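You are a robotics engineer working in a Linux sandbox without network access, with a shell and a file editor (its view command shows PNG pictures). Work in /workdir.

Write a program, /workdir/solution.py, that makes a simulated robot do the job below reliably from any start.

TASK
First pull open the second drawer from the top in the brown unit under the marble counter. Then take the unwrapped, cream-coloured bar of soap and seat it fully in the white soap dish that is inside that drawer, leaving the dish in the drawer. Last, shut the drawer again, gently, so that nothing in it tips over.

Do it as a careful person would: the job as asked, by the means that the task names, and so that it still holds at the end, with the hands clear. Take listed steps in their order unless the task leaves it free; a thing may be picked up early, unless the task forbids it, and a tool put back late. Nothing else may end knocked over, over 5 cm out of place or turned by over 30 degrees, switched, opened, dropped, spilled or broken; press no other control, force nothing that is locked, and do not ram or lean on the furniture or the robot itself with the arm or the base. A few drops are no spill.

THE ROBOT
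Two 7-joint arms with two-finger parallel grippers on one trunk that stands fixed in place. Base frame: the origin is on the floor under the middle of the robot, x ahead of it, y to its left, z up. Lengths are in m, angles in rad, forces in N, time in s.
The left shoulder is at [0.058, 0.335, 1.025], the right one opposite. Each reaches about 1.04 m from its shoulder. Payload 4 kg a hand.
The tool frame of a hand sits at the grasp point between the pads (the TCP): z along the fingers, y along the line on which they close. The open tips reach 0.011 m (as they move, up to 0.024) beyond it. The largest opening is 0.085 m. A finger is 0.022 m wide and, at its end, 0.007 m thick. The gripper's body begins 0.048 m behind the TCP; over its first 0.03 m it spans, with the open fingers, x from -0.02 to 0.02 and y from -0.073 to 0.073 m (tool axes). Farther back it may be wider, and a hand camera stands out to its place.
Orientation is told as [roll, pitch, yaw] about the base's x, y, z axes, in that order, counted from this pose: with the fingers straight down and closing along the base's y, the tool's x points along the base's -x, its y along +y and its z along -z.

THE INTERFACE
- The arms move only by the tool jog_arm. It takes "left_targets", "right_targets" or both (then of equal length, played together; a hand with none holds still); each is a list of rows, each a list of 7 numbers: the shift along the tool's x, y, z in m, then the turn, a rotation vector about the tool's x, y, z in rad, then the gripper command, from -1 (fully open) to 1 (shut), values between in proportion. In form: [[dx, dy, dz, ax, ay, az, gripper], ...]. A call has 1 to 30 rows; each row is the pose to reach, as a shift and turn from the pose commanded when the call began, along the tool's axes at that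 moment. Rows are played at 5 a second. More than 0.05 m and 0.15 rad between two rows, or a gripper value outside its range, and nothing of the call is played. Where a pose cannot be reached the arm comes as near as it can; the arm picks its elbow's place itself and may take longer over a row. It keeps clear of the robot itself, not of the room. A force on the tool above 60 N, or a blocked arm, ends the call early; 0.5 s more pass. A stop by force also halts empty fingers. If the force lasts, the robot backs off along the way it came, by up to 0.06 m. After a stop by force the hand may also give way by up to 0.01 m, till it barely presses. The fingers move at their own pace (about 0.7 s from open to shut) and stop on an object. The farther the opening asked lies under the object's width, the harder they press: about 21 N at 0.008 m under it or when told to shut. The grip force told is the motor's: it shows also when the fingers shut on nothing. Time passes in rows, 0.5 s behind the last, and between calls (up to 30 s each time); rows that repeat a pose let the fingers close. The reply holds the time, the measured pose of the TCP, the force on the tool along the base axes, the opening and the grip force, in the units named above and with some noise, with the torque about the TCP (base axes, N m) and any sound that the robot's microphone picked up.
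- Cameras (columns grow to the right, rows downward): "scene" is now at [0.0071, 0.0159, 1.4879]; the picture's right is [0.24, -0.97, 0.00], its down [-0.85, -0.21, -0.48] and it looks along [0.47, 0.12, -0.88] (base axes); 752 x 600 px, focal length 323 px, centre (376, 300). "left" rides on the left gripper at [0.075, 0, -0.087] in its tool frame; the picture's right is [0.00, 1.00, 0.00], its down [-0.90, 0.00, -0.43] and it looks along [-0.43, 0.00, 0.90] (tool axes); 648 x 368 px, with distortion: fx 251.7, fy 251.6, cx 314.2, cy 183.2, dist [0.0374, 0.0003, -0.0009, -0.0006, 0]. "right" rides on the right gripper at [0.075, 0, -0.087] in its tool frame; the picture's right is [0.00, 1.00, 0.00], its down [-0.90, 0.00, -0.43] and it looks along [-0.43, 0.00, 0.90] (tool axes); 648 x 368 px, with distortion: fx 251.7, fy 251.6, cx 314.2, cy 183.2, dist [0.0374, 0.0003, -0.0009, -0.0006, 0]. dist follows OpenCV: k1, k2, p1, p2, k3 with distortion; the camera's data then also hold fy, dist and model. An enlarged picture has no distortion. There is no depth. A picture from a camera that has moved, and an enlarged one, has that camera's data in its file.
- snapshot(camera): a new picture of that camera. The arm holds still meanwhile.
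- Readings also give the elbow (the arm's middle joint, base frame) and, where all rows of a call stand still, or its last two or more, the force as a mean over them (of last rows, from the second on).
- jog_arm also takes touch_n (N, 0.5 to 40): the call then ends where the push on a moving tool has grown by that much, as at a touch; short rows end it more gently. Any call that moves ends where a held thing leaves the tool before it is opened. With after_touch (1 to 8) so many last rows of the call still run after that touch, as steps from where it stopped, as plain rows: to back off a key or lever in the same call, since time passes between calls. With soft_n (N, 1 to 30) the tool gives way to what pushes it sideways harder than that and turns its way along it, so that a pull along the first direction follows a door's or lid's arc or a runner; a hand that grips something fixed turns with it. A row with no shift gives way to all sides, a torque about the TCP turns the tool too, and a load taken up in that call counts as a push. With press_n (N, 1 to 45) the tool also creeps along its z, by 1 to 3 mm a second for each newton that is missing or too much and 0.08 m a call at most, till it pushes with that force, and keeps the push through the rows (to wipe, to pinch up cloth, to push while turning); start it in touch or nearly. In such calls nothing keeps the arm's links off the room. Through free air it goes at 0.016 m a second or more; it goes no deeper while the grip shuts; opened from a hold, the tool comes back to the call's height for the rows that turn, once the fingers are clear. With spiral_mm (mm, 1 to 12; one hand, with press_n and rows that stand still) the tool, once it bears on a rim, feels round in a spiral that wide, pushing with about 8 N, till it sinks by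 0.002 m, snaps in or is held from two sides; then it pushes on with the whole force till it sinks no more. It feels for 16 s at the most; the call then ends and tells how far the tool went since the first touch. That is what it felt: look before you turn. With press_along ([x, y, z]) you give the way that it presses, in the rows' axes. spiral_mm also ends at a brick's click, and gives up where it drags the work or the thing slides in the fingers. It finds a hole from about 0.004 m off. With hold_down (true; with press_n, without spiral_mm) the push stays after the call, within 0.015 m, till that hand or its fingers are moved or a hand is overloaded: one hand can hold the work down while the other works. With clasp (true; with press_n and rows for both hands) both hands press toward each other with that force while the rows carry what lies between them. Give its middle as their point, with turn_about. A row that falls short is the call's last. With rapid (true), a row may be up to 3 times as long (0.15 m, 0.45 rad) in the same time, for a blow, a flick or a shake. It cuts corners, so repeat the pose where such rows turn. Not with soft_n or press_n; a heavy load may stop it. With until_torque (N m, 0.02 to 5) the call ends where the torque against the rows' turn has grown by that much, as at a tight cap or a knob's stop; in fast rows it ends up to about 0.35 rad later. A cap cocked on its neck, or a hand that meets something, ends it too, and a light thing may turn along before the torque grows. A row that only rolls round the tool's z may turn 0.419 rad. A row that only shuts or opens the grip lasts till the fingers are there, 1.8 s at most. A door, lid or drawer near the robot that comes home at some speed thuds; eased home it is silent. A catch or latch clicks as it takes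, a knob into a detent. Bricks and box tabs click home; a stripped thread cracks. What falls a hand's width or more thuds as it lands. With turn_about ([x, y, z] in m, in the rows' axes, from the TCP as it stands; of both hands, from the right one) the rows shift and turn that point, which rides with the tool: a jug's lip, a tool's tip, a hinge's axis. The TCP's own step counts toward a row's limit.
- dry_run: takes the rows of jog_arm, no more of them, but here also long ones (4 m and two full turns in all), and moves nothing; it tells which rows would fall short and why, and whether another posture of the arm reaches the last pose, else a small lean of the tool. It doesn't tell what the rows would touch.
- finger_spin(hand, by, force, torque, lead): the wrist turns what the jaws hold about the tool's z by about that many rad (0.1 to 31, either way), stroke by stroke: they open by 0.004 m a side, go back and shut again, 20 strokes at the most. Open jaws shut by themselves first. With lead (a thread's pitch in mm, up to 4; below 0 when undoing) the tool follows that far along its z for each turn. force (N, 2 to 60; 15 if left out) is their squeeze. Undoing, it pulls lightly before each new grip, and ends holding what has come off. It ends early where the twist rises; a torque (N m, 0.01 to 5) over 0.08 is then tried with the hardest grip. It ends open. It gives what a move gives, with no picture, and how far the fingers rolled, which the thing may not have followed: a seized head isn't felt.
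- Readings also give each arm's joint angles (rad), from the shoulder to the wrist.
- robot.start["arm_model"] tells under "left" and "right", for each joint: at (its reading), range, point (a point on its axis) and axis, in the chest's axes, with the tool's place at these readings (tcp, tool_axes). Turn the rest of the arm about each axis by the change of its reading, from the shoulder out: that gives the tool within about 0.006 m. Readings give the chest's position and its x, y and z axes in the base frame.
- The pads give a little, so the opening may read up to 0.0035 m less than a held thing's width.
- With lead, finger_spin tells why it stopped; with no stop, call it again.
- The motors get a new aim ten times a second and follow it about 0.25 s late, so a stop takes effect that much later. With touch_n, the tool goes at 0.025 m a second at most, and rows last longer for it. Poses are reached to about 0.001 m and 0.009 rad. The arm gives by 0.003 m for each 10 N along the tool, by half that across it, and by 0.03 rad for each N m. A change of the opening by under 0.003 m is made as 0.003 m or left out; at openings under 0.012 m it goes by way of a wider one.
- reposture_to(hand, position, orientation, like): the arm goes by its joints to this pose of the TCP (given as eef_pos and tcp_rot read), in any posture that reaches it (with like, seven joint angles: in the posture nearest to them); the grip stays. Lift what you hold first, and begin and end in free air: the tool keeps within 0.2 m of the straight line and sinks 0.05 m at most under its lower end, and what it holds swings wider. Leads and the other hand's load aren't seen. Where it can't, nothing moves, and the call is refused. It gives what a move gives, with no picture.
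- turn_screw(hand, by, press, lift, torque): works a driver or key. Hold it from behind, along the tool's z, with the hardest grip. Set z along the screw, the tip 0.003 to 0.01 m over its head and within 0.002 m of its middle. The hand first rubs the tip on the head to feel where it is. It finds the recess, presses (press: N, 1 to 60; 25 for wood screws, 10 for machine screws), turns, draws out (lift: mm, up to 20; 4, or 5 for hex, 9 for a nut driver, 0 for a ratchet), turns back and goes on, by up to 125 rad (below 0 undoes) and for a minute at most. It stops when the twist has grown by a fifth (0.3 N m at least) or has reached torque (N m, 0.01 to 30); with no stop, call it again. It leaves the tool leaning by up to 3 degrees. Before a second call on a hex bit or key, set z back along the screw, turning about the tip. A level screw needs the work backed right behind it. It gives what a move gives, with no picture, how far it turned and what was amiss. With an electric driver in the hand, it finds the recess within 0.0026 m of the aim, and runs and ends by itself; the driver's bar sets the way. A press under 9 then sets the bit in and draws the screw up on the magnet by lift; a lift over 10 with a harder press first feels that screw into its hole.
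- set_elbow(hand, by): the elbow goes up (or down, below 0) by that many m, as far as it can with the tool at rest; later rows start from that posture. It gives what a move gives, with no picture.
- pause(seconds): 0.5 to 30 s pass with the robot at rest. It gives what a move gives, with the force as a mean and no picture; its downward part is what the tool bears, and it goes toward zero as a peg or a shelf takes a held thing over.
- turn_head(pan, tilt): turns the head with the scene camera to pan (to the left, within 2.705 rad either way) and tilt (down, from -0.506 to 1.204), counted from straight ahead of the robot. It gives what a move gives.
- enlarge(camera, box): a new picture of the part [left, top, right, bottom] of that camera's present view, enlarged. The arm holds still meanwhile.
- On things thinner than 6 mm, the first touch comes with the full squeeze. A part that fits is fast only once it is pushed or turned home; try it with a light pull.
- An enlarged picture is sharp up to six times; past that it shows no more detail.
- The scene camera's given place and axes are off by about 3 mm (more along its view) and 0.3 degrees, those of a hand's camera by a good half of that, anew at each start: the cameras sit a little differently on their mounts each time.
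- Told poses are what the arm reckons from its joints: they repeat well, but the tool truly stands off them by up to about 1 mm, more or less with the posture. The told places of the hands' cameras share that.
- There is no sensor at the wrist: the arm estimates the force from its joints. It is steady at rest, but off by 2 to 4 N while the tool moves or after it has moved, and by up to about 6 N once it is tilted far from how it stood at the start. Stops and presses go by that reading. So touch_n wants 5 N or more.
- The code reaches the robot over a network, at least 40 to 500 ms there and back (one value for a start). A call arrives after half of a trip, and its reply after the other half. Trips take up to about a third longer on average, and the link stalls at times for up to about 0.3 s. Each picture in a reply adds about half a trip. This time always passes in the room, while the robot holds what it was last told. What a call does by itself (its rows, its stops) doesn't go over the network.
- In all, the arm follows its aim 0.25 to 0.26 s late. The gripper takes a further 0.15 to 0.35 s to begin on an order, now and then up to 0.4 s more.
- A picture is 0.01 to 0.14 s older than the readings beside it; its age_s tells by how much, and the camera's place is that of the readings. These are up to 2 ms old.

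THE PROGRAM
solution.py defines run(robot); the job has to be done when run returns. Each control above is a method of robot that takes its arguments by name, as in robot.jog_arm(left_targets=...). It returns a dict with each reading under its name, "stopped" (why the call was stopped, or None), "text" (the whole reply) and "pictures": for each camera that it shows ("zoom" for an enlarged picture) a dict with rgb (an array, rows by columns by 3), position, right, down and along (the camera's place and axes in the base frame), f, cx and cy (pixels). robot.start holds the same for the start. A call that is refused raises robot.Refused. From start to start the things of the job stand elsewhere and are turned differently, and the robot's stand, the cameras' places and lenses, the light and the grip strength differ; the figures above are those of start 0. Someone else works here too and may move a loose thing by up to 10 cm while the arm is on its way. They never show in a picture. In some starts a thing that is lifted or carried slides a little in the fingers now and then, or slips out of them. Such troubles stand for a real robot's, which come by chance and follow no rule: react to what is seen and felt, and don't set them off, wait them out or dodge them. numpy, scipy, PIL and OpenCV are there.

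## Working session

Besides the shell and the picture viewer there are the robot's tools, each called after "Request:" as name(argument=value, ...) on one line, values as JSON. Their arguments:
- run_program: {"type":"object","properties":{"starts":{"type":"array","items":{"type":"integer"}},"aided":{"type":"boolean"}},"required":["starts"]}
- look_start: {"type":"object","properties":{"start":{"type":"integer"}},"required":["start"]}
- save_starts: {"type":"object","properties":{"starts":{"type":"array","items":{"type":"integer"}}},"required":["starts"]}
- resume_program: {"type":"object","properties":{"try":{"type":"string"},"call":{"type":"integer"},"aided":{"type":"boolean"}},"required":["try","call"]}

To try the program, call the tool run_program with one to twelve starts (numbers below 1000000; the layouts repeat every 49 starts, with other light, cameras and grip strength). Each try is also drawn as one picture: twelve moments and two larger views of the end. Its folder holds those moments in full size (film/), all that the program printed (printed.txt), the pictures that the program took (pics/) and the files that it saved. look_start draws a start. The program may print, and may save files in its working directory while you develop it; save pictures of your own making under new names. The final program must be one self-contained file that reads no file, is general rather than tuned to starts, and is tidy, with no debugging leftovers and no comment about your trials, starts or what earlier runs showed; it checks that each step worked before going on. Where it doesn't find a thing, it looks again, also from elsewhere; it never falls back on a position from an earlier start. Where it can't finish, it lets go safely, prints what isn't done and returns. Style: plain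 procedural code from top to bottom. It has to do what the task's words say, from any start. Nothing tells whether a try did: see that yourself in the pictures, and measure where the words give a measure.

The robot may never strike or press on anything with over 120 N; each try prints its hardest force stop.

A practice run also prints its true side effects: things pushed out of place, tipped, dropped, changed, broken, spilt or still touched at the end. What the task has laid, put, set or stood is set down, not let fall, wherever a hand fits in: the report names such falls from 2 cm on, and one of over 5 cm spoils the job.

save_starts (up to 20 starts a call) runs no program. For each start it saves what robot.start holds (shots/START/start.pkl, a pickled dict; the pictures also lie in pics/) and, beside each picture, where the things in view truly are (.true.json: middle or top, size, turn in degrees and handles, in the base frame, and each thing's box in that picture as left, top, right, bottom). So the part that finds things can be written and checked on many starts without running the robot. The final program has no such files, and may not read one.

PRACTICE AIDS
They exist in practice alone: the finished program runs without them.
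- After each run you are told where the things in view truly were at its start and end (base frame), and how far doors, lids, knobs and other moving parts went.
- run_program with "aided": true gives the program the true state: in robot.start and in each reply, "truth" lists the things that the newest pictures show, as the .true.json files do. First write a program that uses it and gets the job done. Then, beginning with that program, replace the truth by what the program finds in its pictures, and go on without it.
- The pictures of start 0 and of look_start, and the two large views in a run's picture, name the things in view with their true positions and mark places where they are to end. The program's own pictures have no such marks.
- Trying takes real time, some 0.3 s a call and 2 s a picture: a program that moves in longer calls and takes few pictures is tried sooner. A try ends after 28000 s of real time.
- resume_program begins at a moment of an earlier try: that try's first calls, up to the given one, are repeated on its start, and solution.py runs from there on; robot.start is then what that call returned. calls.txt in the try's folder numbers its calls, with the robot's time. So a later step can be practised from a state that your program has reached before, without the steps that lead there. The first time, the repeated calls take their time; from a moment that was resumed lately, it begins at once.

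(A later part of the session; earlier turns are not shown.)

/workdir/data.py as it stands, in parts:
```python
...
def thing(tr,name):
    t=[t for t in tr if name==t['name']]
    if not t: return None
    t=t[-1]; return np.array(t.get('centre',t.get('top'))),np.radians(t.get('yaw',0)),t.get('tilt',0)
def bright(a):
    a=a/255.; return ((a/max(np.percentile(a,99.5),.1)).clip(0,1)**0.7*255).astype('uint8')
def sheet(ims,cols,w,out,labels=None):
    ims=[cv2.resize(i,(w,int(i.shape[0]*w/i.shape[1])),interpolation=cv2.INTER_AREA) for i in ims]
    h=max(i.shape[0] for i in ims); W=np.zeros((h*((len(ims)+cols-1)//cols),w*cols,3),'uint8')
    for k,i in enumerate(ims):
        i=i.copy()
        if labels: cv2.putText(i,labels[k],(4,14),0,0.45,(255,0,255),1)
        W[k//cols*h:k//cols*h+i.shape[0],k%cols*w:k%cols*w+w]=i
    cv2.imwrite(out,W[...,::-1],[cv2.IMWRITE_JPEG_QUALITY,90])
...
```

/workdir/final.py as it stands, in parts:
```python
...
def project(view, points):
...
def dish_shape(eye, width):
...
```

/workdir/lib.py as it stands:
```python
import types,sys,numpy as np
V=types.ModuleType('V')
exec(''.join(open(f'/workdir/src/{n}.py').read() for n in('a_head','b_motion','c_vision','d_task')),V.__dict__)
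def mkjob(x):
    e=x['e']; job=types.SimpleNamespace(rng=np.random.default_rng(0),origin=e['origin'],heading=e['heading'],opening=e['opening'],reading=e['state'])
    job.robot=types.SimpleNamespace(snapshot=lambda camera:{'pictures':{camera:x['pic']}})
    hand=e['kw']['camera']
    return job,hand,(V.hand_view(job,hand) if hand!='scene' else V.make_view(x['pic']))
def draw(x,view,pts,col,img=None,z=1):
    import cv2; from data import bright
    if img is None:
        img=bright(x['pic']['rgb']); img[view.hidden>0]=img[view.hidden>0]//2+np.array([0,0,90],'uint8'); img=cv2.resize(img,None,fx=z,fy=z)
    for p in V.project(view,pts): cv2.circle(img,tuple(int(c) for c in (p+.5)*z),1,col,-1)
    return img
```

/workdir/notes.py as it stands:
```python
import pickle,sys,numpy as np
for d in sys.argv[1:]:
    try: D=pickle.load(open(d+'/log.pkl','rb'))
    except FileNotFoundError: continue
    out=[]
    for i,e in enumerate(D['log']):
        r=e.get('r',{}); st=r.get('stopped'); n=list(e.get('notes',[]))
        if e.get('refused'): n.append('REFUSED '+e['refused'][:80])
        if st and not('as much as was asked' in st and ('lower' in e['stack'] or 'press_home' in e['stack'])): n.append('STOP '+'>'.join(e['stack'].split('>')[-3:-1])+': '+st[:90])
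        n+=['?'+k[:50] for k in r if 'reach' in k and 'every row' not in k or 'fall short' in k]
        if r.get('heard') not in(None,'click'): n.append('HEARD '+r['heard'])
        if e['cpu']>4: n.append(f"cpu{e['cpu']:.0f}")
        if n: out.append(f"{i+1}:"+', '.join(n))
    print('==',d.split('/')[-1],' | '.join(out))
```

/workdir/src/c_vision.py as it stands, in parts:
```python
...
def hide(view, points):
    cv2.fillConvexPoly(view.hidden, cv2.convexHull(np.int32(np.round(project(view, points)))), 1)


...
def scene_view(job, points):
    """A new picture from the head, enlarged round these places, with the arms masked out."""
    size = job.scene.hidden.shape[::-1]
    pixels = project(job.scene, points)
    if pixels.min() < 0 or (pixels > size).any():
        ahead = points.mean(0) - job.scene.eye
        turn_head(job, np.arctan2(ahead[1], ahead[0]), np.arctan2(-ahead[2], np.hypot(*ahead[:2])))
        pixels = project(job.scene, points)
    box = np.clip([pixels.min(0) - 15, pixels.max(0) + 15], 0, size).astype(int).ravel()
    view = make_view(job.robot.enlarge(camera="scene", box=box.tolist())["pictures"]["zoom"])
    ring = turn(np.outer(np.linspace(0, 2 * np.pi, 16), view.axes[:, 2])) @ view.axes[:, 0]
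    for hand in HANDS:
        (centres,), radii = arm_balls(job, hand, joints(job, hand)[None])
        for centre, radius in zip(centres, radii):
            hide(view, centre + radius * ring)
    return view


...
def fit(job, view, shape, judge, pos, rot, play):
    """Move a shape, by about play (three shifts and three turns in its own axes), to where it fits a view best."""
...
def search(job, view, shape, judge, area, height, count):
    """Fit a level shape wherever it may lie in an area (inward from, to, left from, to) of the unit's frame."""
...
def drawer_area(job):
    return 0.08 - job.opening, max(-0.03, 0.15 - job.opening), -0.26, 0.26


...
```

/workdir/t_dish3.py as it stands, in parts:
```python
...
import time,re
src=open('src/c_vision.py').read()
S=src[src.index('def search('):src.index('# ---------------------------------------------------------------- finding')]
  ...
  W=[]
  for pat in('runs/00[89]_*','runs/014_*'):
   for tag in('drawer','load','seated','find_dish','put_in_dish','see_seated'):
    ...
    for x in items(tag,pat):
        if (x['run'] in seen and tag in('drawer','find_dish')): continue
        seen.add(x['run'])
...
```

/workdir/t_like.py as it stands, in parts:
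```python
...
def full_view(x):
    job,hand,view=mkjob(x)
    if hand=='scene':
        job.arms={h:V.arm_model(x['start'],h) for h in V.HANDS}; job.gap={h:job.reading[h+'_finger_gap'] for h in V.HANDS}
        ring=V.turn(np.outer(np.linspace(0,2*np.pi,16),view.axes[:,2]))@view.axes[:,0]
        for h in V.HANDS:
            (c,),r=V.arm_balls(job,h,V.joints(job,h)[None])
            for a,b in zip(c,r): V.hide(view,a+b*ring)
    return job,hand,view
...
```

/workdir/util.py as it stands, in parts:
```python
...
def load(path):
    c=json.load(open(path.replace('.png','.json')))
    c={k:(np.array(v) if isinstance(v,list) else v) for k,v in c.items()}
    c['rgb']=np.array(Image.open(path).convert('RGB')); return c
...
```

```bash
cd /workdir && cat runs/016_*/printed.txt; python3 notes.py runs/016_* | sed 's/ v1.00//g; s/handle True/H/g'
```

```text
== 016_start1 4:r grip[35, -25]>0.32 | 5:H o0.000 e[1, 6] 0.3d | 21:l grip[65, 0]>0.35 | 22:H o0.318 e[0, 5] 0.3d | 31:dish none (in view) | 35:dish s0.49 e[9, -2] -0d | 36:soap s0.81 e[8, -5] -2d L0.23 | 42:l tilt-10 | 43:soap s0.79 e[2, 1] -0d L0.44 | 47:load [2, 0, 14] true [-3, 0, 16] tilt1 | 51:load [1, -1, 14] true [-3, 0, 16] tilt1, dish s0.57 v0.86 e[3, 2] -0d | 54:load [1, -2, 14] true [-3, 0, 16] tilt1, hover s0.78 v0.51 e[-3, -3] -1d | 56:lower 1.1 | 60:dish s0.71 e[3, 1] -1d, soap s0.79 e[4, -1] 0d L0.24, seated True | 63:l grip[65, 0]>0.07 | 64:H o0.345 e[1, 5] 0.3d | 76:l grip[35, 0]>0.00 | 77:H o0.079 e[1, 5] 0.3d
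== 016_start10 4:r grip[35, 25]>0.22 | 5:H o0.000 e[2, 0] -0.1d | 22:l grip[55, -25]>0.34 | 23:H o0.212 e[2, 0] -0.1d | 33:dish none (in view) | 40:dish s0.44 e[-2, 5] -1d | 41:soap s0.57 v0.89 e[497, 211] 31d L0.18 | 46:l tilt-10 | 47:soap none (in view) | 48:dish s0.53 e[-1, 6] -0d | 49:soap s0.84 e[-6, -3] -6d L0.46 | 52:l tilt0 | 53:soap s0.85 e[2, -1] 2d L0.42 | 59:dish s0.53 e[-1, 6] -0d | 60:soap s0.83 e[0, -6] 1d L0.41 | 62:l tilt0 | 63:soap s0.75 e[1, 0] -2d L0.22 | 67:load [0, 2, 14] true [-1, 1, 14] tilt2 | 71:load [0, -1, 14] true [-2, -1, 13] tilt2, dish s0.67 v0.68 e[-1, -2] 1d | 74:load [-3, -1, 14] true [-2, 1, 14] tilt3, hover s0.76 v0.47 e[-1, -2] -1d | 76:lower -0.4 | 80:dish s0.63 e[-2, -2] -1d, soap s0.79 e[-2, -1] 6d L0.43, seated True | 84:l grip[55, -25]>0.07 | 85:H o0.336 e[2, 0] -0.1d | 97:l grip[35, 0]>0.00 | 98:H o0.074 e[1, 0] -0.1d
== 016_start11 3:r grip[35, 0]>0.35 | 4:H o0.000 e[0, -4] 0.1d | 16:dish s0.57 e[1, -8] 0d | 17:soap s0.86 v0.67 e[-12, -6] 11d L0.20 | 19:l tilt20 | 20:soap s0.64 e[0, 1] 4d L0.29 | 26:dish s0.55 e[1, -8] 1d | 27:soap s0.90 v0.89 e[-11, -8] 5d L0.54 | 29:l tilt20 | 30:soap s0.59 e[0, 3] 0d L0.28 | 34:load [-1, 0, 14] true [2, 0, 15] tilt2 | 38:load [3, 2, 15] true [1, 1, 15] tilt2, dish none (in view) | 41:load [3, 2, 15] true [1, 0, 15] tilt2, hover s0.71 v0.17 e[1, -4] -0d | 43:lower 1.9 | 47:dish s0.56 e[-2, -1] 0d, soap s0.84 e[-4, -2] -0d L0.27, seated True | 50:r grip[35, 25]>0.00 | 51:H o0.344 e[0, -4] 0.1d
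== 016_start12 4:r grip[35, -25]>0.35 | 5:H o0.000 e[-4, 1] -0.1d | 17:dish s0.73 e[1, -3] 0d | 18:soap s0.90 v0.70 e[2, 5] 1d L0.53 | 20:l tilt-10 | 21:soap s0.86 e[-1, 2] 1d L0.59 | 25:load [0, 2, 14] true [-2, 0, 15] tilt1 | 29:load [2, 3, 14] true [-1, 0, 15] tilt3, dish s0.69 v0.83 e[2, -3] -0d | 32:load [3, 4, 14] true [-1, 0, 16] tilt3, hover s0.75 v0.49 e[-1, 3] 1d | 34:lower 1.0 | 38:dish s0.60 e[2, -2] 0d, soap s0.83 e[3, -1] 0d L0.33, seated True | 41:r grip[35, -25]>0.00 | 42:H o0.345 e[-4, 1] -0.1d
== 016_start13 4:r grip[35, -25]>0.35 | 5:H o0.000 e[-1, 2] 0.0d | 17:dish s0.66 e[1, 2] -0d | 18:soap s0.86 e[-1, 1] -2d L0.42 | 23:r tilt-10 | 24:soap s0.83 e[1, 2] 0d L0.48 | 28:load [0, 3, 14] true [1, -1, 14] tilt2 | 32:load [0, 2, 14] true [2, 0, 14] tilt2, dish s0.60 v0.90 e[-2, -1] -1d | 35:load [0, 2, 14] true [1, 0, 14] tilt2, hover s0.70 v0.49 e[4, 2] -1d | 37:lower -0.1 | 41:dish s0.52 e[-3, -1] -1d, soap s0.84 e[-4, -3] -0d L0.41, seated True | 45:r grip[35, 25]>0.00 | 46:H o0.346 e[-2, 2] 0.0d
== 016_start14 4:l grip[35, 25]>0.10 | 5:H o0.000 e[1, -3] 0.2d | 18:l grip[65, 0]>0.28 | 19:H o0.087 e[2, -3] 0.2d | 32:l grip[90, 0]>0.35 | 33:H o0.271 e[2, -3] 0.2d | 42:dish none (in view) | 44:dish s0.66 e[6, 4] 1d | 45:soap s0.90 v0.72 e[11, 2] -3d L0.24 | 50:l tilt-10 | 51:soap s0.88 e[2, -1] -1d L0.55 | 55:load [-2, -1, 14] true [-2, -1, 14] tilt0 | 59:load [-2, 0, 14] true [-2, 0, 13] tilt1, dish s0.56 e[0, -1] 0d | 62:load [-2, -1, 14] true [-2, -1, 13] tilt1, hover s0.53 v0.51 e[2, 1] -1d | 64:lower -1.1 | 68:dish s0.55 e[-1, -1] -0d, soap s0.82 e[-1, -2] -4d L0.23, seated True | 71:l grip[90, 0]>0.15 | 72:H o0.346 e[2, -4] 0.2d | 84:l grip[55, 0]>0.07 | 85:H o0.155 e[2, -3] 0.2d | 95:l grip[35, 0]>0.00 | 96:H o0.069 e[2, -3] 0.2d
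== 016_start15 4:l grip[35, 25]>0.12 | 5:H o0.000 e[1, 0] 0.4d | 16:l grip[65, 0]>0.28 | 17:H o0.111 e[7, -1] 0.4d | 30:l grip[90, 0]>0.35 | 31:H o0.268 e[6, -2] 0.4d | 40:dish none (in view) | 42:dish s0.72 e[10, 1] -1d | 43:soap none (in view) | 44:soap s0.72 e[-258, 355] 9d L0.15 | 48:l tilt0 | 49:dish s0.54 e[-1, 1] -0d, soap none (in view), seated False | 50:soap none (in view) | 51:dish s0.69 v0.86 e[10, 0] 0d | 52:soap none (in view) | 53:soap none (in view) | 56:soap s0.91 e[8, -13] 0d L0.62 | 61:l tilt20 | 62:soap s0.85 e[-2, -1] 1d L0.65 | 66:load [0, -2, 14] true [-2, -1, 13] tilt2 | 70:load [-1, 0, 14] true [-1, 1, 14] tilt2, dish s0.59 v0.67 e[2, 1] 0d | 73:load [0, 0, 14] true [-1, 0, 14] tilt2, hover s0.78 v0.27 e[-1, -1] 2d | 75:lower 0.8 | 79:dish s0.84 e[2, 2] -1d, soap s0.86 e[2, 3] 0d L0.45, seated True | 82:l grip[90, 0]>0.15 | 83:H o0.339 e[5, -3] 0.4d | 95:l grip[55, 0]>0.07 | 96:H o0.148 e[5, -1] 0.4d | 106:l grip[35, 0]>0.00 | 107:H o0.076 e[4, -1] 0.4d
== 016_start16 4:r grip[35, -25]>0.32 | 5:H o0.000 e[4, 9] 0.3d | 21:l grip[65, 0]>0.35 | 22:H o0.316 e[5, 8] 0.3d | 31:dish s0.61 v0.74 e[1, -8] 2d | 32:soap s0.84 e[6, 0] -0d L0.34 | 37:l tilt0 | 38:soap s0.77 e[2, 2] 0d L0.36 | 42:load [1, 0, 14] true [3, 0, 15] tilt2 | 46:load [0, -1, 14] true [2, 0, 15] tilt2, dish s0.65 v0.66 e[3, -3] -1d | 49:load [-1, 0, 14] true [2, 1, 15] tilt2, hover s0.65 v0.42 e[2, -2] -1d | 51:lower -0.0 | 55:dish none (in view), seated False | 56:dish s0.48 v0.87 e[2, -6] 0d | 57:soap none (in view) | 58:soap s0.82 v0.88 e[3, -7] 5d L0.19 | 61:l tilt0 | 62:dish s0.51 e[2, -2] 1d, soap s0.86 e[2, -3] 2d L0.24, seated True | 65:l grip[65, 0]>0.07 | 66:H o0.341 e[5, 8] 0.3d | 78:l grip[35, 0]>0.00 | 79:H o0.076 e[4, 9] 0.3d
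== 016_start26 4:r grip[35, -25]>0.35 | 5:H o0.000 e[-1, 3] -0.0d | 17:dish s0.60 e[1, 0] 0d | 18:soap s0.85 e[-4, -3] -3d L0.32 | 20:l tilt-35 relay | 21:soap s0.81 e[11, -3] -3d L0.33 | 25:load [8, 1, 8] true [9, 1, 8] tilt1 | 30:lower -0.3 | 34:dish s0.60 e[1, 0] -0d | 35:soap s0.90 e[5, -2] -0d L0.58 | 37:l tilt0 | 38:soap s0.79 e[0, -1] -2d L0.44 | 42:load [-1, 0, 14] true [0, 1, 15] tilt1 | 46:load [1, -3, 14] true [-1, -1, 17] tilt5, dish s0.79 v0.67 e[0, -2] 1d | 49:load [1, -2, 14] true [-1, -1, 17] tilt6, hover s0.79 v0.42 e[-1, -3] -1d | 51:lower 1.9 | 55:dish s0.78 e[-2, -2] -1d, soap s0.80 e[1, -4] -2d L0.24, seated True | 59:r grip[35, 25]>0.00 | 60:H o0.345 e[-1, 4] -0.0d
== 016_start4 4:l grip[35, 25]>0.10 | 5:H o0.000 e[2, 0] -0.1d | 16:l grip[65, 0]>0.28 | 17:H o0.086 e[3, 0] -0.1d | 30:l grip[90, 0]>0.35 | 31:H o0.271 e[2, 0] -0.1d | 40:dish none (in view) | 42:dish s0.52 e[1, 3] 1d | 43:soap none (in view) | 44:soap none (in view) | 47:soap s0.87 v0.77 e[-3, 4] -1d L0.47 | 50:l tilt-10 | 51:soap s0.83 e[2, -1] 1d L0.63 | 53:STOP pick_up>glide: stopped in row 6 (left hand): the force on the tool changed by as much as was asked; the c | 55:dish s0.55 e[1, 3] 0d | 56:soap s0.84 e[-2, 4] 1d L0.44 | 58:l tilt-10 | 59:soap s0.84 e[1, -1] 0d L0.45 | 63:load [-1, -1, 14] true [1, -1, 14] tilt9 | 67:load [3, 1, 14] true [2, 0, 17] tilt6, dish s0.61 v0.79 e[-1, 0] -0d | 70:load [3, 1, 14] true [2, 1, 17] tilt6, hover s0.59 v0.48 e[0, 0] -2d | 72:lower 3.4 | 76:dish s0.54 e[-2, -1] -0d, soap s0.87 e[0, 1] 1d L0.44, seated True | 80:l grip[90, 0]>0.15 | 81:H o0.343 e[3, 0] -0.1d | 93:l grip[55, 0]>0.07 | 94:H o0.149 e[3, 0] -0.1d | 104:l grip[35, 0]>0.00 | 105:H o0.076 e[3, 0] -0.1d
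== 016_start5 4:r grip[35, -25]>0.30 | 5:H o0.000 e[5, 5] 0.0d | 20:l grip[65, 0]>0.34 | 21:H o0.284 e[4, 5] 0.0d | 30:dish s0.49 v0.88 e[1, -4] 0d | 31:soap s0.91 e[-1, 6] -2d L0.58 | 36:l tilt0 | 37:soap s0.76 e[0, 1] -2d L0.31 | 43:dish s0.54 e[2, -4] 0d | 44:soap s0.92 e[0, 6] -1d L0.38 | 46:l tilt0 | 47:soap s0.77 e[0, 1] -3d L0.31 | 51:load [2, -2, 14] true [1, -1, 14] tilt1 | 55:load [1, 0, 14] true [1, 0, 15] tilt2, dish s0.54 v0.61 e[-4, -1] -1d | 58:load [1, 2, 14] true [1, 0, 15] tilt1, hover s0.62 v0.43 e[3, 3] -0d | 60:lower -0.2 | 64:dish none (in view), seated False | 65:dish s0.61 e[3, -5] 1d | 66:soap none (in view) | 67:soap s0.83 e[4, -6] -1d L0.42 | 70:l tilt0 | 71:dish s0.44 e[-3, -3] -1d, soap s0.85 e[0, -3] -4d L0.42, seated True | 74:l grip[65, 0]>0.07 | 75:H o0.336 e[4, 5] 0.0d | 87:l grip[35, 0]>0.00 | 88:H o0.074 e[5, 5] 0.0d
== 016_start7 5:r grip[35, 25]>0.10 | 6:H o0.000 e[0, 1] -0.0d | 21:l grip[65, 0]>0.28 | 22:H o0.091 e[1, 1] -0.0d | 34:l grip[90, 0]>0.35 | 35:H o0.273 e[1, 1] -0.0d | 44:dish s0.80 v0.66 e[-8, -6] 1d | 45:soap none | 46:soap none | 49:soap none | 50:soap none | 52:soap s0.90 e[0, -12] 0d L0.44 | 57:l tilt-10 | 58:soap s0.87 e[-1, -1] -0d L0.50 | 62:load [-1, 0, 14] true [-1, -1, 14] tilt3 | 66:load [-1, 1, 14] true [-1, 0, 15] tilt3, dish s0.49 v0.82 e[4, -1] -1d | 69:load [-17, 4, 17] true [-2, 1, 14] tilt3, hover s0.49 v0.68 e[4, -1] -1d | 71:lower 0.8 | 75:dish s0.65 e[1, -1] -0d, soap s0.83 e[1, 0] -1d L0.39, seated False | 76:dish s0.67 v0.89 e[-9, -7] 0d | 77:soap none (in view) | 78:soap s0.83 v0.83 e[-10, -7] 2d L0.21 | 81:l tilt0 | 82:dish s0.65 e[1, -1] -0d, soap s0.81 e[1, 0] -1d L0.34, seated False | 83:soap s0.82 e[1, 0] -3d L0.34 | 87:load [1, 0, 14] true [-1, 0, 15] tilt2 | 91:load [-3, 0, 14] true [-1, 1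, 15] tilt2, dish s0.63 v0.67 e[4, -1] -0d | 94:load [-2, 2, 14] true [-2, 0, 15] tilt2, hover s0.66 v0.43 e[4, 0] 1d | 96:lower 0.9 | 100:dish s0.65 e[1, -1] 0d, soap s0.82 e[3, 0] -1d L0.32, seated True | 103:l grip[90, 0]>0.15 | 104:H o0.346 e[0, 2] -0.0d | 116:l grip[55, 0]>0.07 | 117:H o0.155 e[1, 1] -0.0d | 127:l grip[35, 0]>0.00 | 128:H o0.070 e[1, 1] -0.0d
```

```bash
cd /workdir && python3 showlog.py 53-58 runs/016_start10;  python3 showlog.py 20-25 runs/016_start11; python3 showlog.py 37-42 runs/016_start5; python3 showlog.py 51-64 runs/016_start4; python3 - <<'E'
from data import *
for s,calls in((10,range(52,64)),(11,range(19,31)),(5,range(36,48)),(4,range(50,64))):
    D=pickle.load(open(f'runs/016_start{s}/log.pkl','rb'))
    print(s,[(i,np.round(t[0],3).tolist(),round(np.degrees(t[1])),t[2]) for i in calls for t in [thing(D['log'][i-1].get('r',{}).get('truth',[]),'bar of soap')] if t and D['log'][i-1]['r'].get('pictures')])
E
```

```text
== runs/016_start10 cpu max 3.3
53 snaps carry>pick_up>hand_view   
54 jog_a pick_up>glide>jog t146 l [0.657, 0.305, 0.822] F[0.0, -0.3, 0.8] g0.0852 o0.336   
55 jog_a pick_up>glide>jog t149 l [0.658, 0.306, 0.78] F[0.4, 2.0, 6.5] g0.0856 o0.336   
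56 jog_a carry>pick_up>set_fingers t152 l [0.657, 0.304, 0.777] F[-0.2, 0.6, 0.4] g0.0 o0.336   
57 jog_a carry>pick_up>set_fingers t154 l [0.658, 0.304, 0.777] F[0.0, 0.8, 0.4] g0.0852 o0.336   
58 jog_a pick_up>glide>jog t156 l [0.658, 0.304, 0.867] F[0.9, -0.2, 0.1] g0.0852 o0.336   
== runs/016_start11 cpu max 1.6
20 snaps carry>pick_up>hand_view   
21 jog_a pick_up>glide>jog t51 l [0.817, 0.21, 0.82] F[-0.2, -1.0, -0.9] g0.0851 o0.344   
22 jog_a pick_up>glide>jog t54 l [0.83, 0.204, 0.775] F[1.4, -3.2, 0.2] g0.0851 o0.344   
23 jog_a carry>pick_up>set_fingers t56 l [0.831, 0.203, 0.776] F[1.9, -1.7, -1.5] g0.0 o0.344   
24 jog_a carry>pick_up>set_fingers t59 l [0.831, 0.203, 0.776] F[1.9, -1.7, -1.5] g0.0851 o0.344   
25 jog_a pick_up>glide>jog t60 l [0.802, 0.216, 0.861] F[1.4, -2.7, 0.3] g0.0851 o0.344   
== runs/016_start5 cpu max 2.6
37 snaps carry>pick_up>hand_view   
38 jog_a pick_up>glide>jog t83 l [0.714, 0.238, 0.822] F[2.3, 1.2, 0.5] g0.0852 o0.336   
39 jog_a pick_up>glide>jog t85 l [0.714, 0.239, 0.776] F[0.8, -0.2, 3.0] g0.0852 o0.336   
40 jog_a carry>pick_up>set_fingers t88 l [0.715, 0.238, 0.777] F[0.0, -1.0, 2.4] g0.0 o0.336   
41 jog_a carry>pick_up>set_fingers t90 l [0.715, 0.238, 0.777] F[0.0, -1.0, 2.5] g0.0852 o0.336   
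42 jog_a pick_up>glide>jog t91 l [0.715, 0.24, 0.867] F[-0.4, 0.2, -0.9] g0.0852 o0.336   
== runs/016_start4 cpu max 2.4
51 snaps carry>pick_up>hand_view   
52 jog_a pick_up>glide>jog t99 l [0.704, 0.067, 0.822] F[-0.6, 0.5, 3.0] g0.0852 o0.343   
53 jog_a pick_up>glide>jog t101 l [0.711, 0.068, 0.784] F[-1.4, 1.1, 2.2] g0.0852 o0.343  stopped in row 6 (left hand): the force on the tool changed by as much as was asked; the commanded pose now li 
54 jog_a pick_up>glide>jog t102 l [0.698, 0.063, 0.866] F[-0.8, -1.2, 0.3] g0.0852 o0.343   
55 enlar find_dish>views_of>scene_view   
56 enlar find_soap>views_of>scene_view   
57 repos seat_soap>begin>travel t107 l [0.744, 0.053, 0.864] F[-0.8, -1.0, 0.5] g0.0852 o0.343 q[ 0.37  1.25 -0.56  0.35 -2.46 -1.51 -1.15]   
58 dry_r seat_soap>begin>can_follow   
59 snaps carry>pick_up>hand_view   
60 jog_a pick_up>glide>jog t109 l [0.756, 0.055, 0.822] F[-0.6, -1.5, 0.8] g0.0852 o0.343   
61 jog_a pick_up>glide>jog t111 l [0.763, 0.06, 0.777] F[-1.5, -0.9, 1.0] g0.0852 o0.343   
62 jog_a carry>pick_up>set_fingers t113 l [0.762, 0.06, 0.777] F[-0.7, -0.9, 0.7] g0.054 o0.343   
63 snaps carry>pick_up>hand_view   
64 jog_a convey>glide>jog t115 l [0.762, 0.06, 0.807] F[0.0, -1.5, -0.2] g0.054 o0.343   
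10 [(53, [0.657, 0.302, 0.763], 94, 0), (59, [0.593, 0.248, 0.763], 76, 0), (60, [0.593, 0.248, 0.763], 76, 0), (63, [0.593, 0.248, 0.763], 76, 0)]
11 [(20, [0.836, 0.203, 0.763], 153, 0), (26, [0.867, 0.277, 0.763], 158, 0), (27, [0.867, 0.277, 0.763], 158, 0), (30, [0.867, 0.277, 0.763], 158, 0)]
5 [(37, [0.715, 0.238, 0.763], 47, 0), (43, [0.661, 0.315, 0.763], 73, 0), (44, [0.661, 0.315, 0.763], 73, 0), (47, [0.661, 0.315, 0.763], 73, 0)]
4 [(51, [0.71, 0.073, 0.763], 36, 0), (55, [0.763, 0.061, 0.763], 33, 11), (56, [0.763, 0.061, 0.763], 33, 11), (59, [0.763, 0.061, 0.763], 33, 11), (63, [0.764, 0.06, 0.763], 33, 9)]
```

```bash
cd /workdir && cat > t_show.py <<'E'
from t_like import *
ims=[];labs=[]
for a in sys.argv[2:]:
    s,i=a.split(':'); run=f'runs/{sys.argv[1]}_start{s}'; D=pickle.load(open(run+'/log.pkl','rb')); e=D['log'][int(i)-1]
    x=dict(e=e,pic=list(e['r']['pictures'].values())[0],start=D['start']); job,hand,view=full_view(x)
    img=bright(x['pic']['rgb']); 
    cs,_=cv2.findContours(view.hidden,cv2.RETR_LIST,cv2.CHAIN_APPROX_NONE); cv2.drawContours(img,cs,-1,(0,0,255),1)
    ims.append(img); labs.append(a)
sheet(ims,3,640,'pics/t_show.jpg',labs)
E
python3 t_show.py 016 7:66 7:69 26:21 16:55 5:64 10:41 10:40 1:31 15:44
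```

```text
(no output)
```

View /workdir/pics/t_show.jpg

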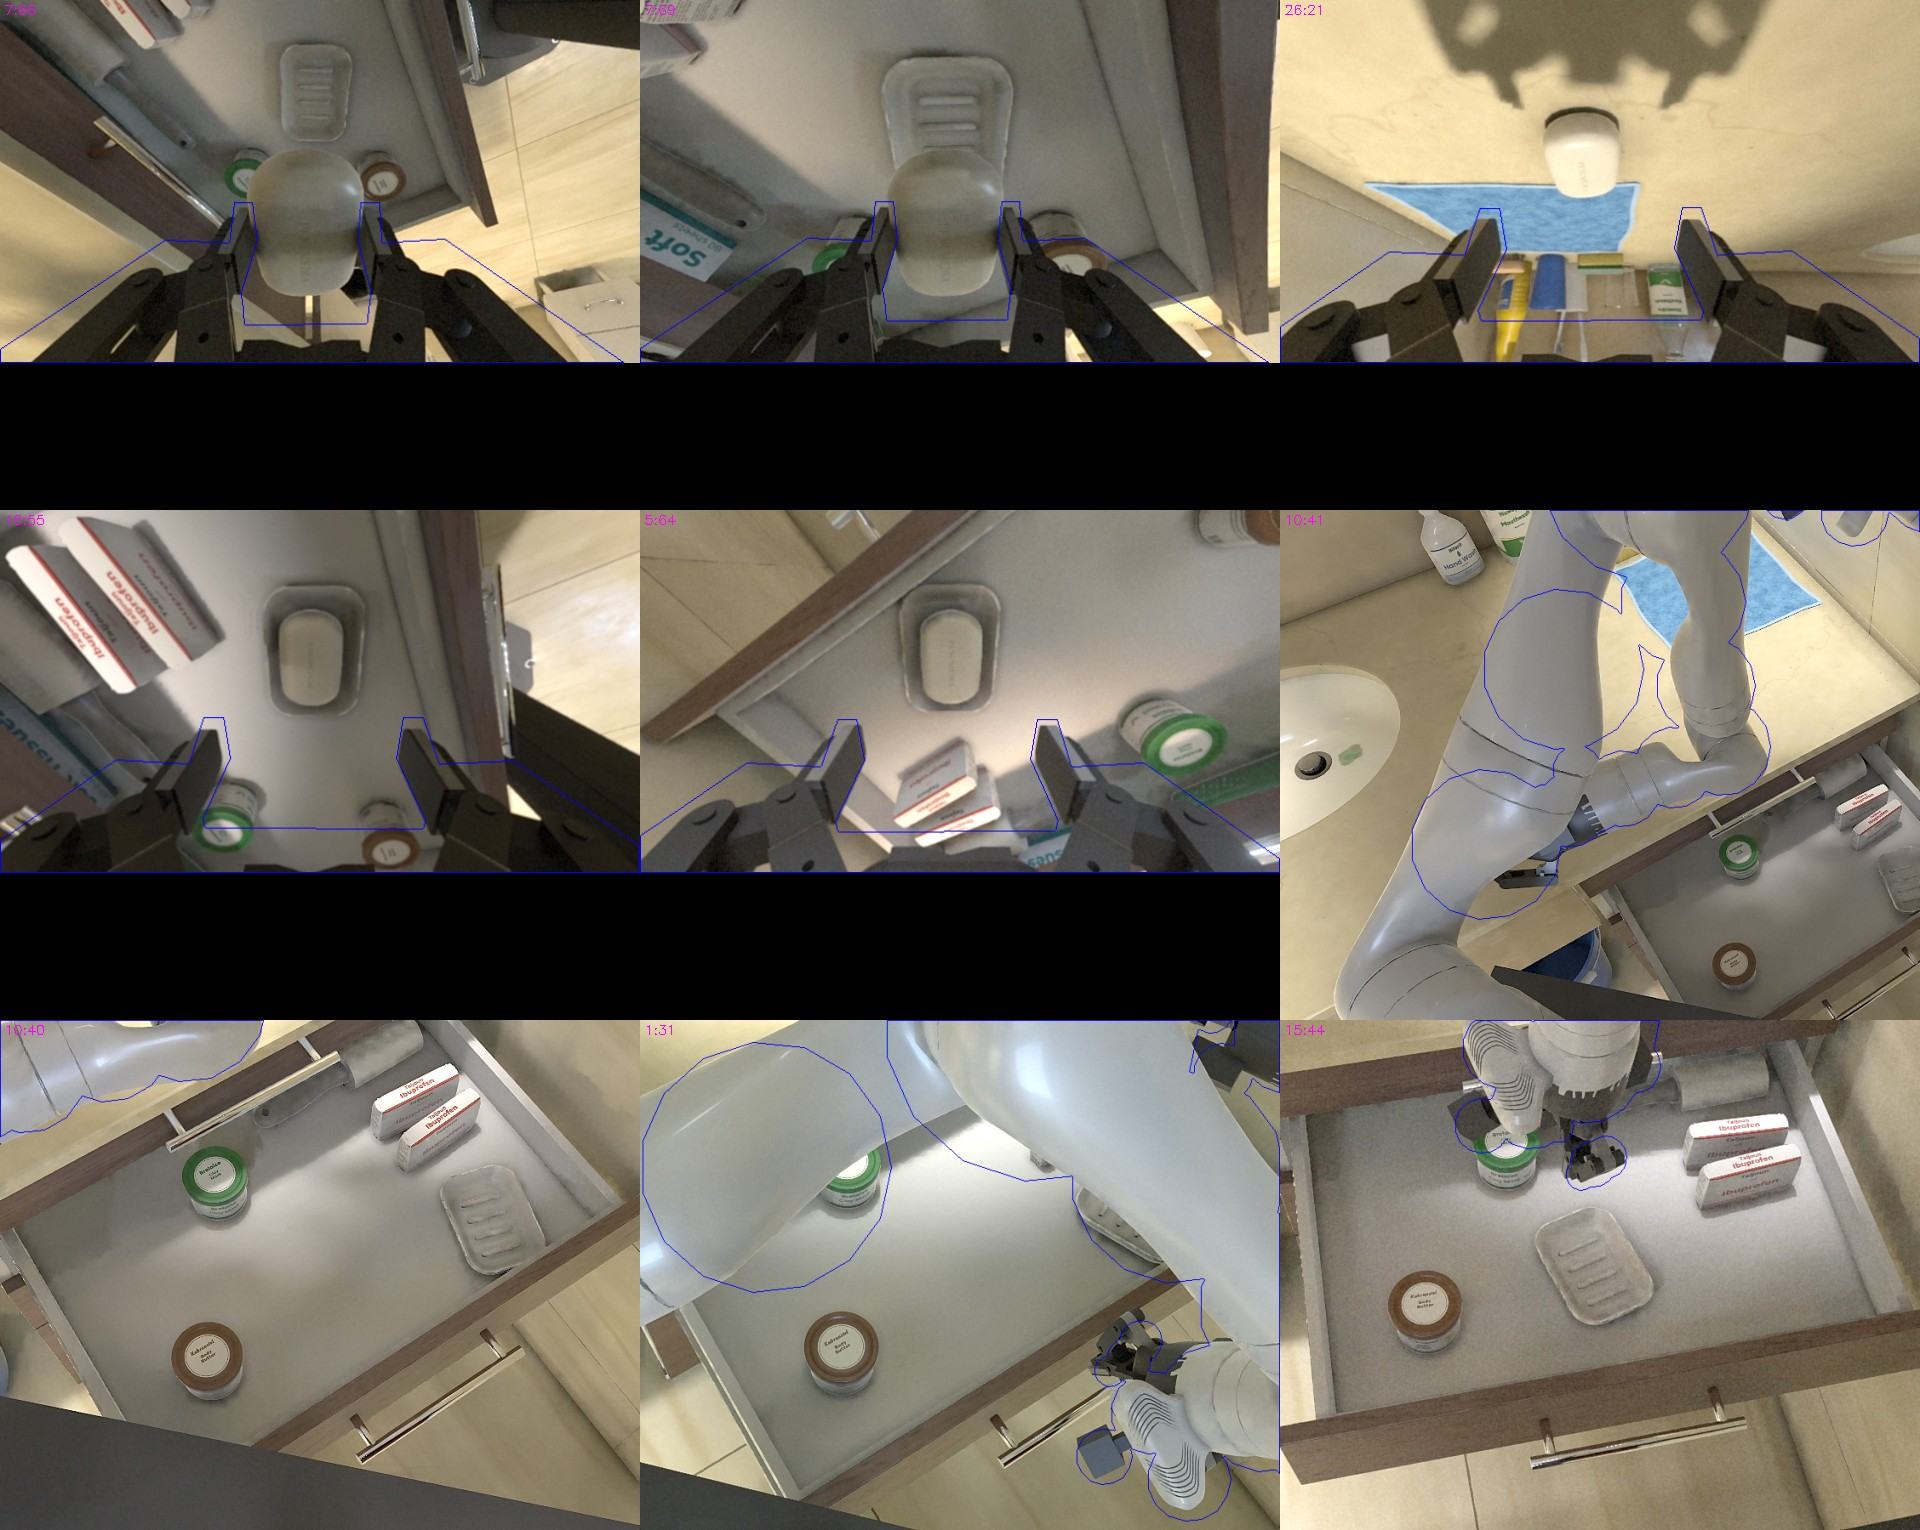

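```bash
cd /workdir && python3 - <<'E'
def sub(path,a,b):
    s=open(path).read(); assert s.count(a)==1,(path,a,s.count(a)); open(path,'w').write(s.replace(a,b))
sub('src/c_vision.py','''        for centre, radius in zip(centres, radii):
            hide(view, centre + radius * ring)
''','''        for centre, before, radius in zip(centres, [job.arms[hand].points[1], *centres], radii):
            hide(view, np.vstack([centre + radius * ring, before + radius * ring]))
''')
sub('t_like.py','''            for a,b in zip(c,r): V.hide(view,a+b*ring)''','''            for a,p,b in zip(c,[job.arms[h].points[1],*c],r): V.hide(view,np.vstack([a+b*ring,p+b*ring]))''')
sub('t_dish3.py',"for pat in('runs/00[89]_*','runs/014_*'):","for pat in('runs/00[89]_*','runs/014_*','runs/016_*'):")
sub('t_dish3.py',"if (x['run'] in seen and tag in('drawer','find_dish')): continue","if (x['run'] in seen and tag in('drawer','find_dish') and '016' not in pat): continue")
E
rm dviews.pkl; cat > t_dish5.py <<'E'
from t_dish3 import *
import t_dish3 as T
np.set_printoptions(precision=2,suppress=True,linewidth=200)
# candidates once, then judges compared on them
if not os.path.exists('dc.pkl'):
    C=[V.search(job,view,V.dish_shape,V.judge_dish,V.drawer_area(job),V.RIM_Z,8) for name,job,view,d,_ in W]; pickle.dump(C,open('dc.pkl','wb'))
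C=pickle.load(open('dc.pkl','rb')); print(len(W))
def cmp(label,judge,shape=V.dish_shape):
    G=[];B=[];E=[]
    for (name,job,view,d,f0),fs in zip(W,C):
        f=V.fit(job,view,shape,judge,f0.pos,f0.rot,[.006,.006,0,0,0,.1]); G.append((round(float(f.score*f.seen**.5),2),name))
        if name[0] in 'sp': E.append(np.linalg.norm((f.pos-d[0])[:2]))
        bad=sorted([f for f in fs if np.linalg.norm((f.pos-d[0])[:2])>0.025],key=lambda f:-f.score*f.seen**.5)[:2]
        b=[V.fit(job,view,shape,judge,f.pos,f.rot,[.006,.006,0,0,0,.1]) for f in bad]
        B.append((round(float(max(f.score*f.seen**.5 for f in b)),2),name))
    print(label,'true',sorted(G)[:6],'false',sorted(B)[::-1][:4],'err',np.percentile(E,[50,90,100])*1000,flush=True)
if __name__=='__main__':
    print('coarse misses',[w[0] for w,fs in zip(W,C) if min(np.linalg.norm((f.pos-w[3][0])[:2]) for f in fs)>0.017])
    L=lambda s:s[...,0]; damp=lambda s,a=1,b=.1:1+(s[...,0]/a)**2+(s[...,2]/b)**2
    cmp('now',V.judge_dish)
    cmp('signed',lambda s:np.tanh(L(s)/.12))
    cmp('sharp',lambda s:np.tanh(L(s)/.05)/damp(s))
    cmp('both.3',lambda s:np.tanh(np.maximum(L(s),-.3*L(s))/.12)/damp(s))
    cmp('relu',lambda s:np.tanh(np.maximum(L(s),0)/.1)/damp(s))
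E
time python3 t_dish5.py 2>&1 | grep -v Warn
```

```text
79
coarse misses []
now true [(0.21, 'draw35:18'), (0.38, 'see_5:64'), (0.39, 'put_11:38'), (0.39, 'put_7:69'), (0.41, 'see_16:55'), (0.42, 'put_5:55')] false [(0.44, 'put_1:51'), (0.41, 'put_26:46'), (0.39, 'find15:42'), (0.39, 'draw25:29')] err [2.44 3.89 4.42]
signed true [(0.21, 'draw35:18'), (0.4, 'see_5:64'), (0.42, 'put_7:69'), (0.44, 'put_5:55'), (0.47, 'put_7:66'), (0.47, 'see_16:55')] false [(0.47, 'put_1:51'), (0.45, 'draw35:18'), (0.44, 'put_26:46'), (0.43, 'put_11:38')] err [2.27 3.74 4.37]
sharp true [(0.26, 'draw35:18'), (0.38, 'see_5:64'), (0.41, 'see_16:55'), (0.42, 'put_11:38'), (0.43, 'see_5:71'), (0.45, 'put_7:69')] false [(0.49, 'put_1:51'), (0.46, 'put_26:46'), (0.45, 'find15:42'), (0.44, 'put_10:71')] err [2.43 3.96 4.61]
both.3 true [(0.42, 'draw35:18'), (0.48, 'put_15:70'), (0.48, 'put_7:69'), (0.52, 'put_16:46'), (0.54, 'draw24:28'), (0.55, 'put_0:30')] false [(0.5, 'seat2:83'), (0.5, 'put_1:51'), (0.5, 'find1:35'), (0.49, 'see_11:47')] err [2.12 3.85 4.62]
relu true [(0.34, 'draw35:18'), (0.48, 'put_7:69'), (0.5, 'put_11:38'), (0.51, 'put_15:70'), (0.51, 'put_5:55'), (0.51, 'see_5:64')] false [(0.5, 'put_1:51'), (0.48, 'find1:35'), (0.48, 'draw35:18'), (0.46, 'put_26:46')] err [2.48 3.94 4.38]
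real	1m48.506s
user	1m47.223s
sys	0m2.598s
```

```bash
cd /workdir && cat > t_dish6.py <<'E'
from t_dish5 import *
R=[]
for (name,job,view,d,f0),fs in zip(W,C):
    bad=max([f for f in fs if np.linalg.norm((f.pos-d[0])[:2])>0.025],key=lambda f:f.score*f.seen**.5); R.append((bad.score*bad.seen**.5,name,view,bad))
R.sort(key=lambda r:-r[0]); 
T_=sorted([(f0.score*f0.seen**.5,name,view,f0) for name,job,view,d,f0 in W],key=lambda r:r[0])[1:8]
ims=[];labs=[]
for s,name,view,f in R[:14]+T_:
    l,b,r=view.colour.transpose(2,0,1); g=l-b/3-r/2; rgb=np.exp(np.dstack([g+r,g,g+r/2+b]))-4
    img=cv2.resize(bright(rgb.clip(0,255)),None,fx=2,fy=2)
    for p in V.project(view,f.pos+V.dish_shape(None,0.001)[0][:60:3]@f.rot.T): cv2.circle(img,tuple(int(c) for c in (p+.5)*2),2,(255,0,0),-1)
    c=V.project(view,f.pos)*2; r=int(2*0.1*view.focal[0]/np.linalg.norm(f.pos-view.eye))
    ims.append(cv2.getRectSubPix(img,(2*r,2*r),(float(c[0]),float(c[1])))); labs.append(f'{name} {s:.2f}')
sheet(ims,7,260,'pics/t_show.jpg',labs)
E
python3 t_dish6.py
```

```text
79
```

View /workdir/pics/t_show.jpg

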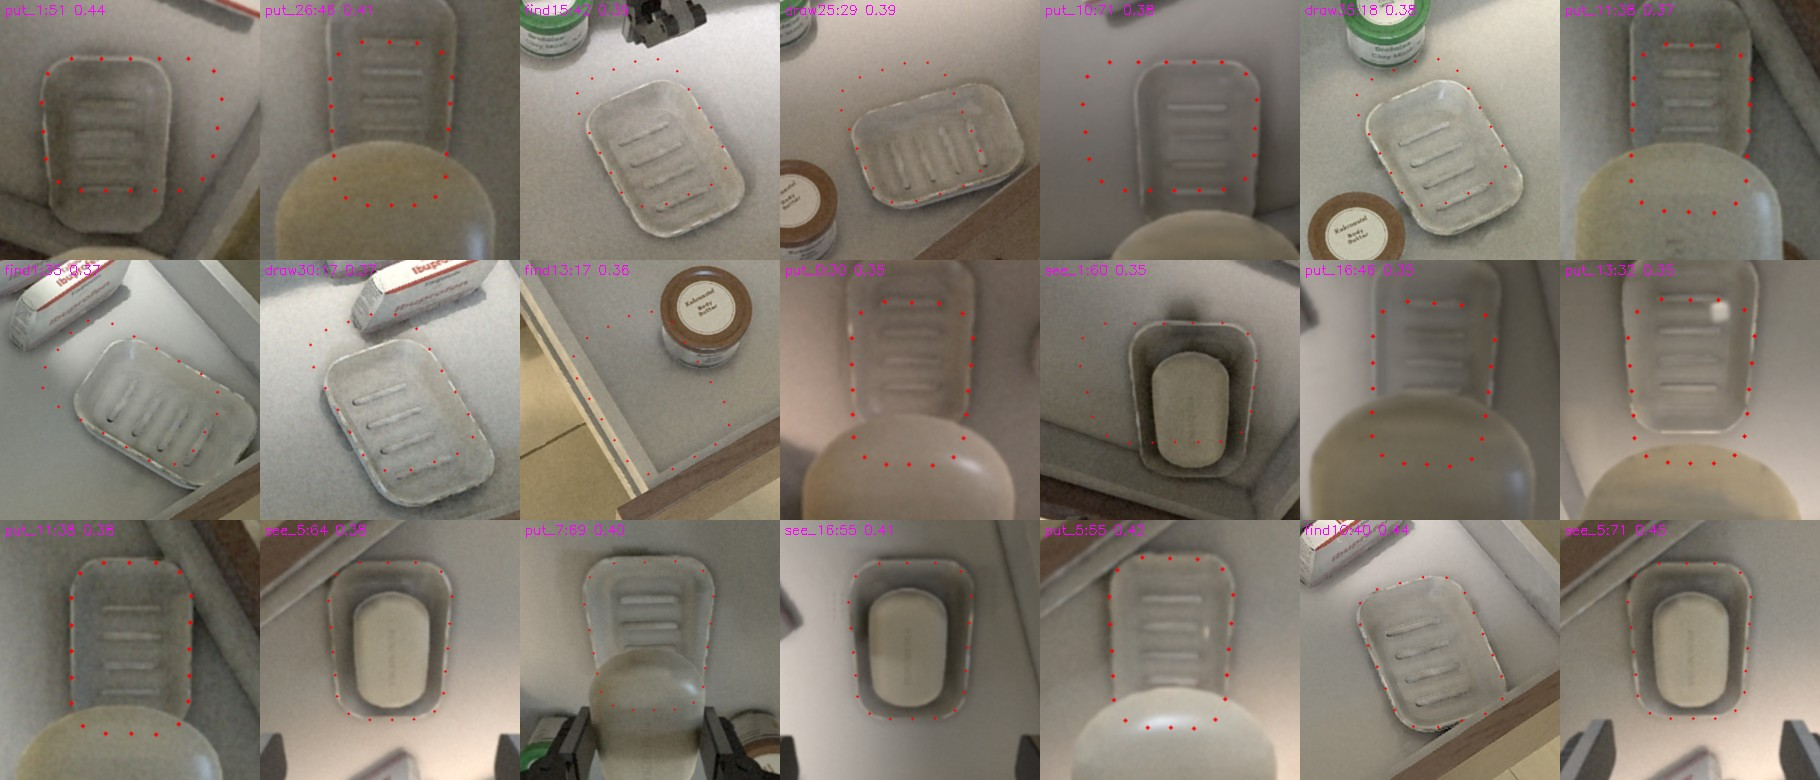

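```bash
cd /workdir && cat > t_dish7.py <<'E'
from t_dish5 import *
def cmp2(label,judge,shape=V.dish_shape):
    G=[];B=[];M=[]
    m=lambda f:round(float(f.score*f.seen**.5),2)
    for (name,job,view,d,f0),fs in zip(W,C):
        if name=='draw35:18': continue
        g=m(V.fit(job,view,shape,judge,f0.pos,f0.rot,[.006,.006,0,0,0,.1])); G.append((g,name))
        for lo,hi,L in((0.025,0.07,M),(0.07,9,B)):
            bad=sorted([f for f in fs if lo<np.linalg.norm((f.pos-d[0])[:2])<hi],key=lambda f:-m(f))[:2]
            if bad:
                b=max(m(V.fit(job,view,shape,judge,f.pos,f.rot,[.006,.006,0,0,0,.1])) for f in bad); L.append((b if L is B else round(g-b,2),name))
    print(label,'true',sorted(G)[:5],'\n   scene',sorted(g for g in G if g[1][0] in'fd')[:3],'\n   off',sorted(B)[::-1][:4],'\n   margin',sorted(M)[:4],flush=True)
L=lambda s:s[...,0]; damp=lambda s,a=1,b=.1:1+(s[...,0]/a)**2+(s[...,2]/b)**2
if sys.argv[1]=='a':
  cmp2('now',V.judge_dish)
  cmp2('both.3',lambda s:np.tanh(np.maximum(L(s),-.3*L(s))/.12)/damp(s))
else:
  cmp2('relu',lambda s:np.tanh(np.maximum(L(s),0)/.1)/damp(s))
  cmp2('relu hard damp',lambda s:np.tanh(np.maximum(L(s),0)/.08)/(damp(s,.7,.08)+(s[...,1]/.2)**2))
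E
(python3 t_dish7.py a > a.txt 2>&1 &  python3 t_dish7.py b > b.txt 2>&1; wait); cat a.txt b.txt
```

```text
79
now true [(0.37, 'see_5:64'), (0.39, 'put_11:38'), (0.4, 'put_7:69'), (0.41, 'see_16:55'), (0.42, 'put_5:55')] 
   scene [(0.44, 'find10:40'), (0.46, 'find5:30'), (0.48, 'draw4:28')] 
   off [(0.36, 'find13:17'), (0.34, 'seat30:35'), (0.34, 'find0:18'), (0.34, 'draw0:18')] 
   margin [(0.02, 'put_11:38'), (0.1, 'see_5:64'), (0.11, 'find1:35'), (0.12, 'put_5:55')]
both.3 true [(0.48, 'put_15:70'), (0.48, 'put_7:69'), (0.52, 'put_16:46'), (0.53, 'see_5:64'), (0.55, 'find5:30')] 
   scene [(0.55, 'find5:30'), (0.56, 'find4:42'), (0.57, 'draw17:30')] 
   off [(0.48, 'see_13:41'), (0.46, 'see_15:79'), (0.45, 'seat30:35'), (0.45, 'put_15:70')] 
   margin [(0.09, 'see_5:64'), (0.11, 'find10:40'), (0.12, 'put_11:38'), (0.13, 'find1:35')]
79
relu true [(0.48, 'put_7:69'), (0.5, 'put_11:38'), (0.51, 'put_15:70'), (0.51, 'put_5:55'), (0.52, 'see_5:64')] 
   scene [(0.55, 'find10:40'), (0.55, 'find5:30'), (0.56, 'find16:56')] 
   off [(0.44, 'seat30:35'), (0.44, 'find13:17'), (0.43, 'find0:18'), (0.42, 'see_15:79')] 
   margin [(0.06, 'put_11:38'), (0.11, 'find1:35'), (0.12, 'find10:40'), (0.12, 'see_5:64')]
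relu hard damp true [(0.43, 'put_11:38'), (0.47, 'put_7:69'), (0.49, 'find16:56'), (0.49, 'see_5:64'), (0.5, 'find5:30')] 
   scene [(0.49, 'find16:56'), (0.5, 'find5:30'), (0.52, 'find10:40')] 
   off [(0.43, 'find13:17'), (0.42, 'see_15:79'), (0.42, 'seat30:35'), (0.42, 'put_5:55')] 
   margin [(0.01, 'put_11:38'), (0.08, 'find1:35'), (0.1, 'find10:40'), (0.11, 'put_15:70')]
```

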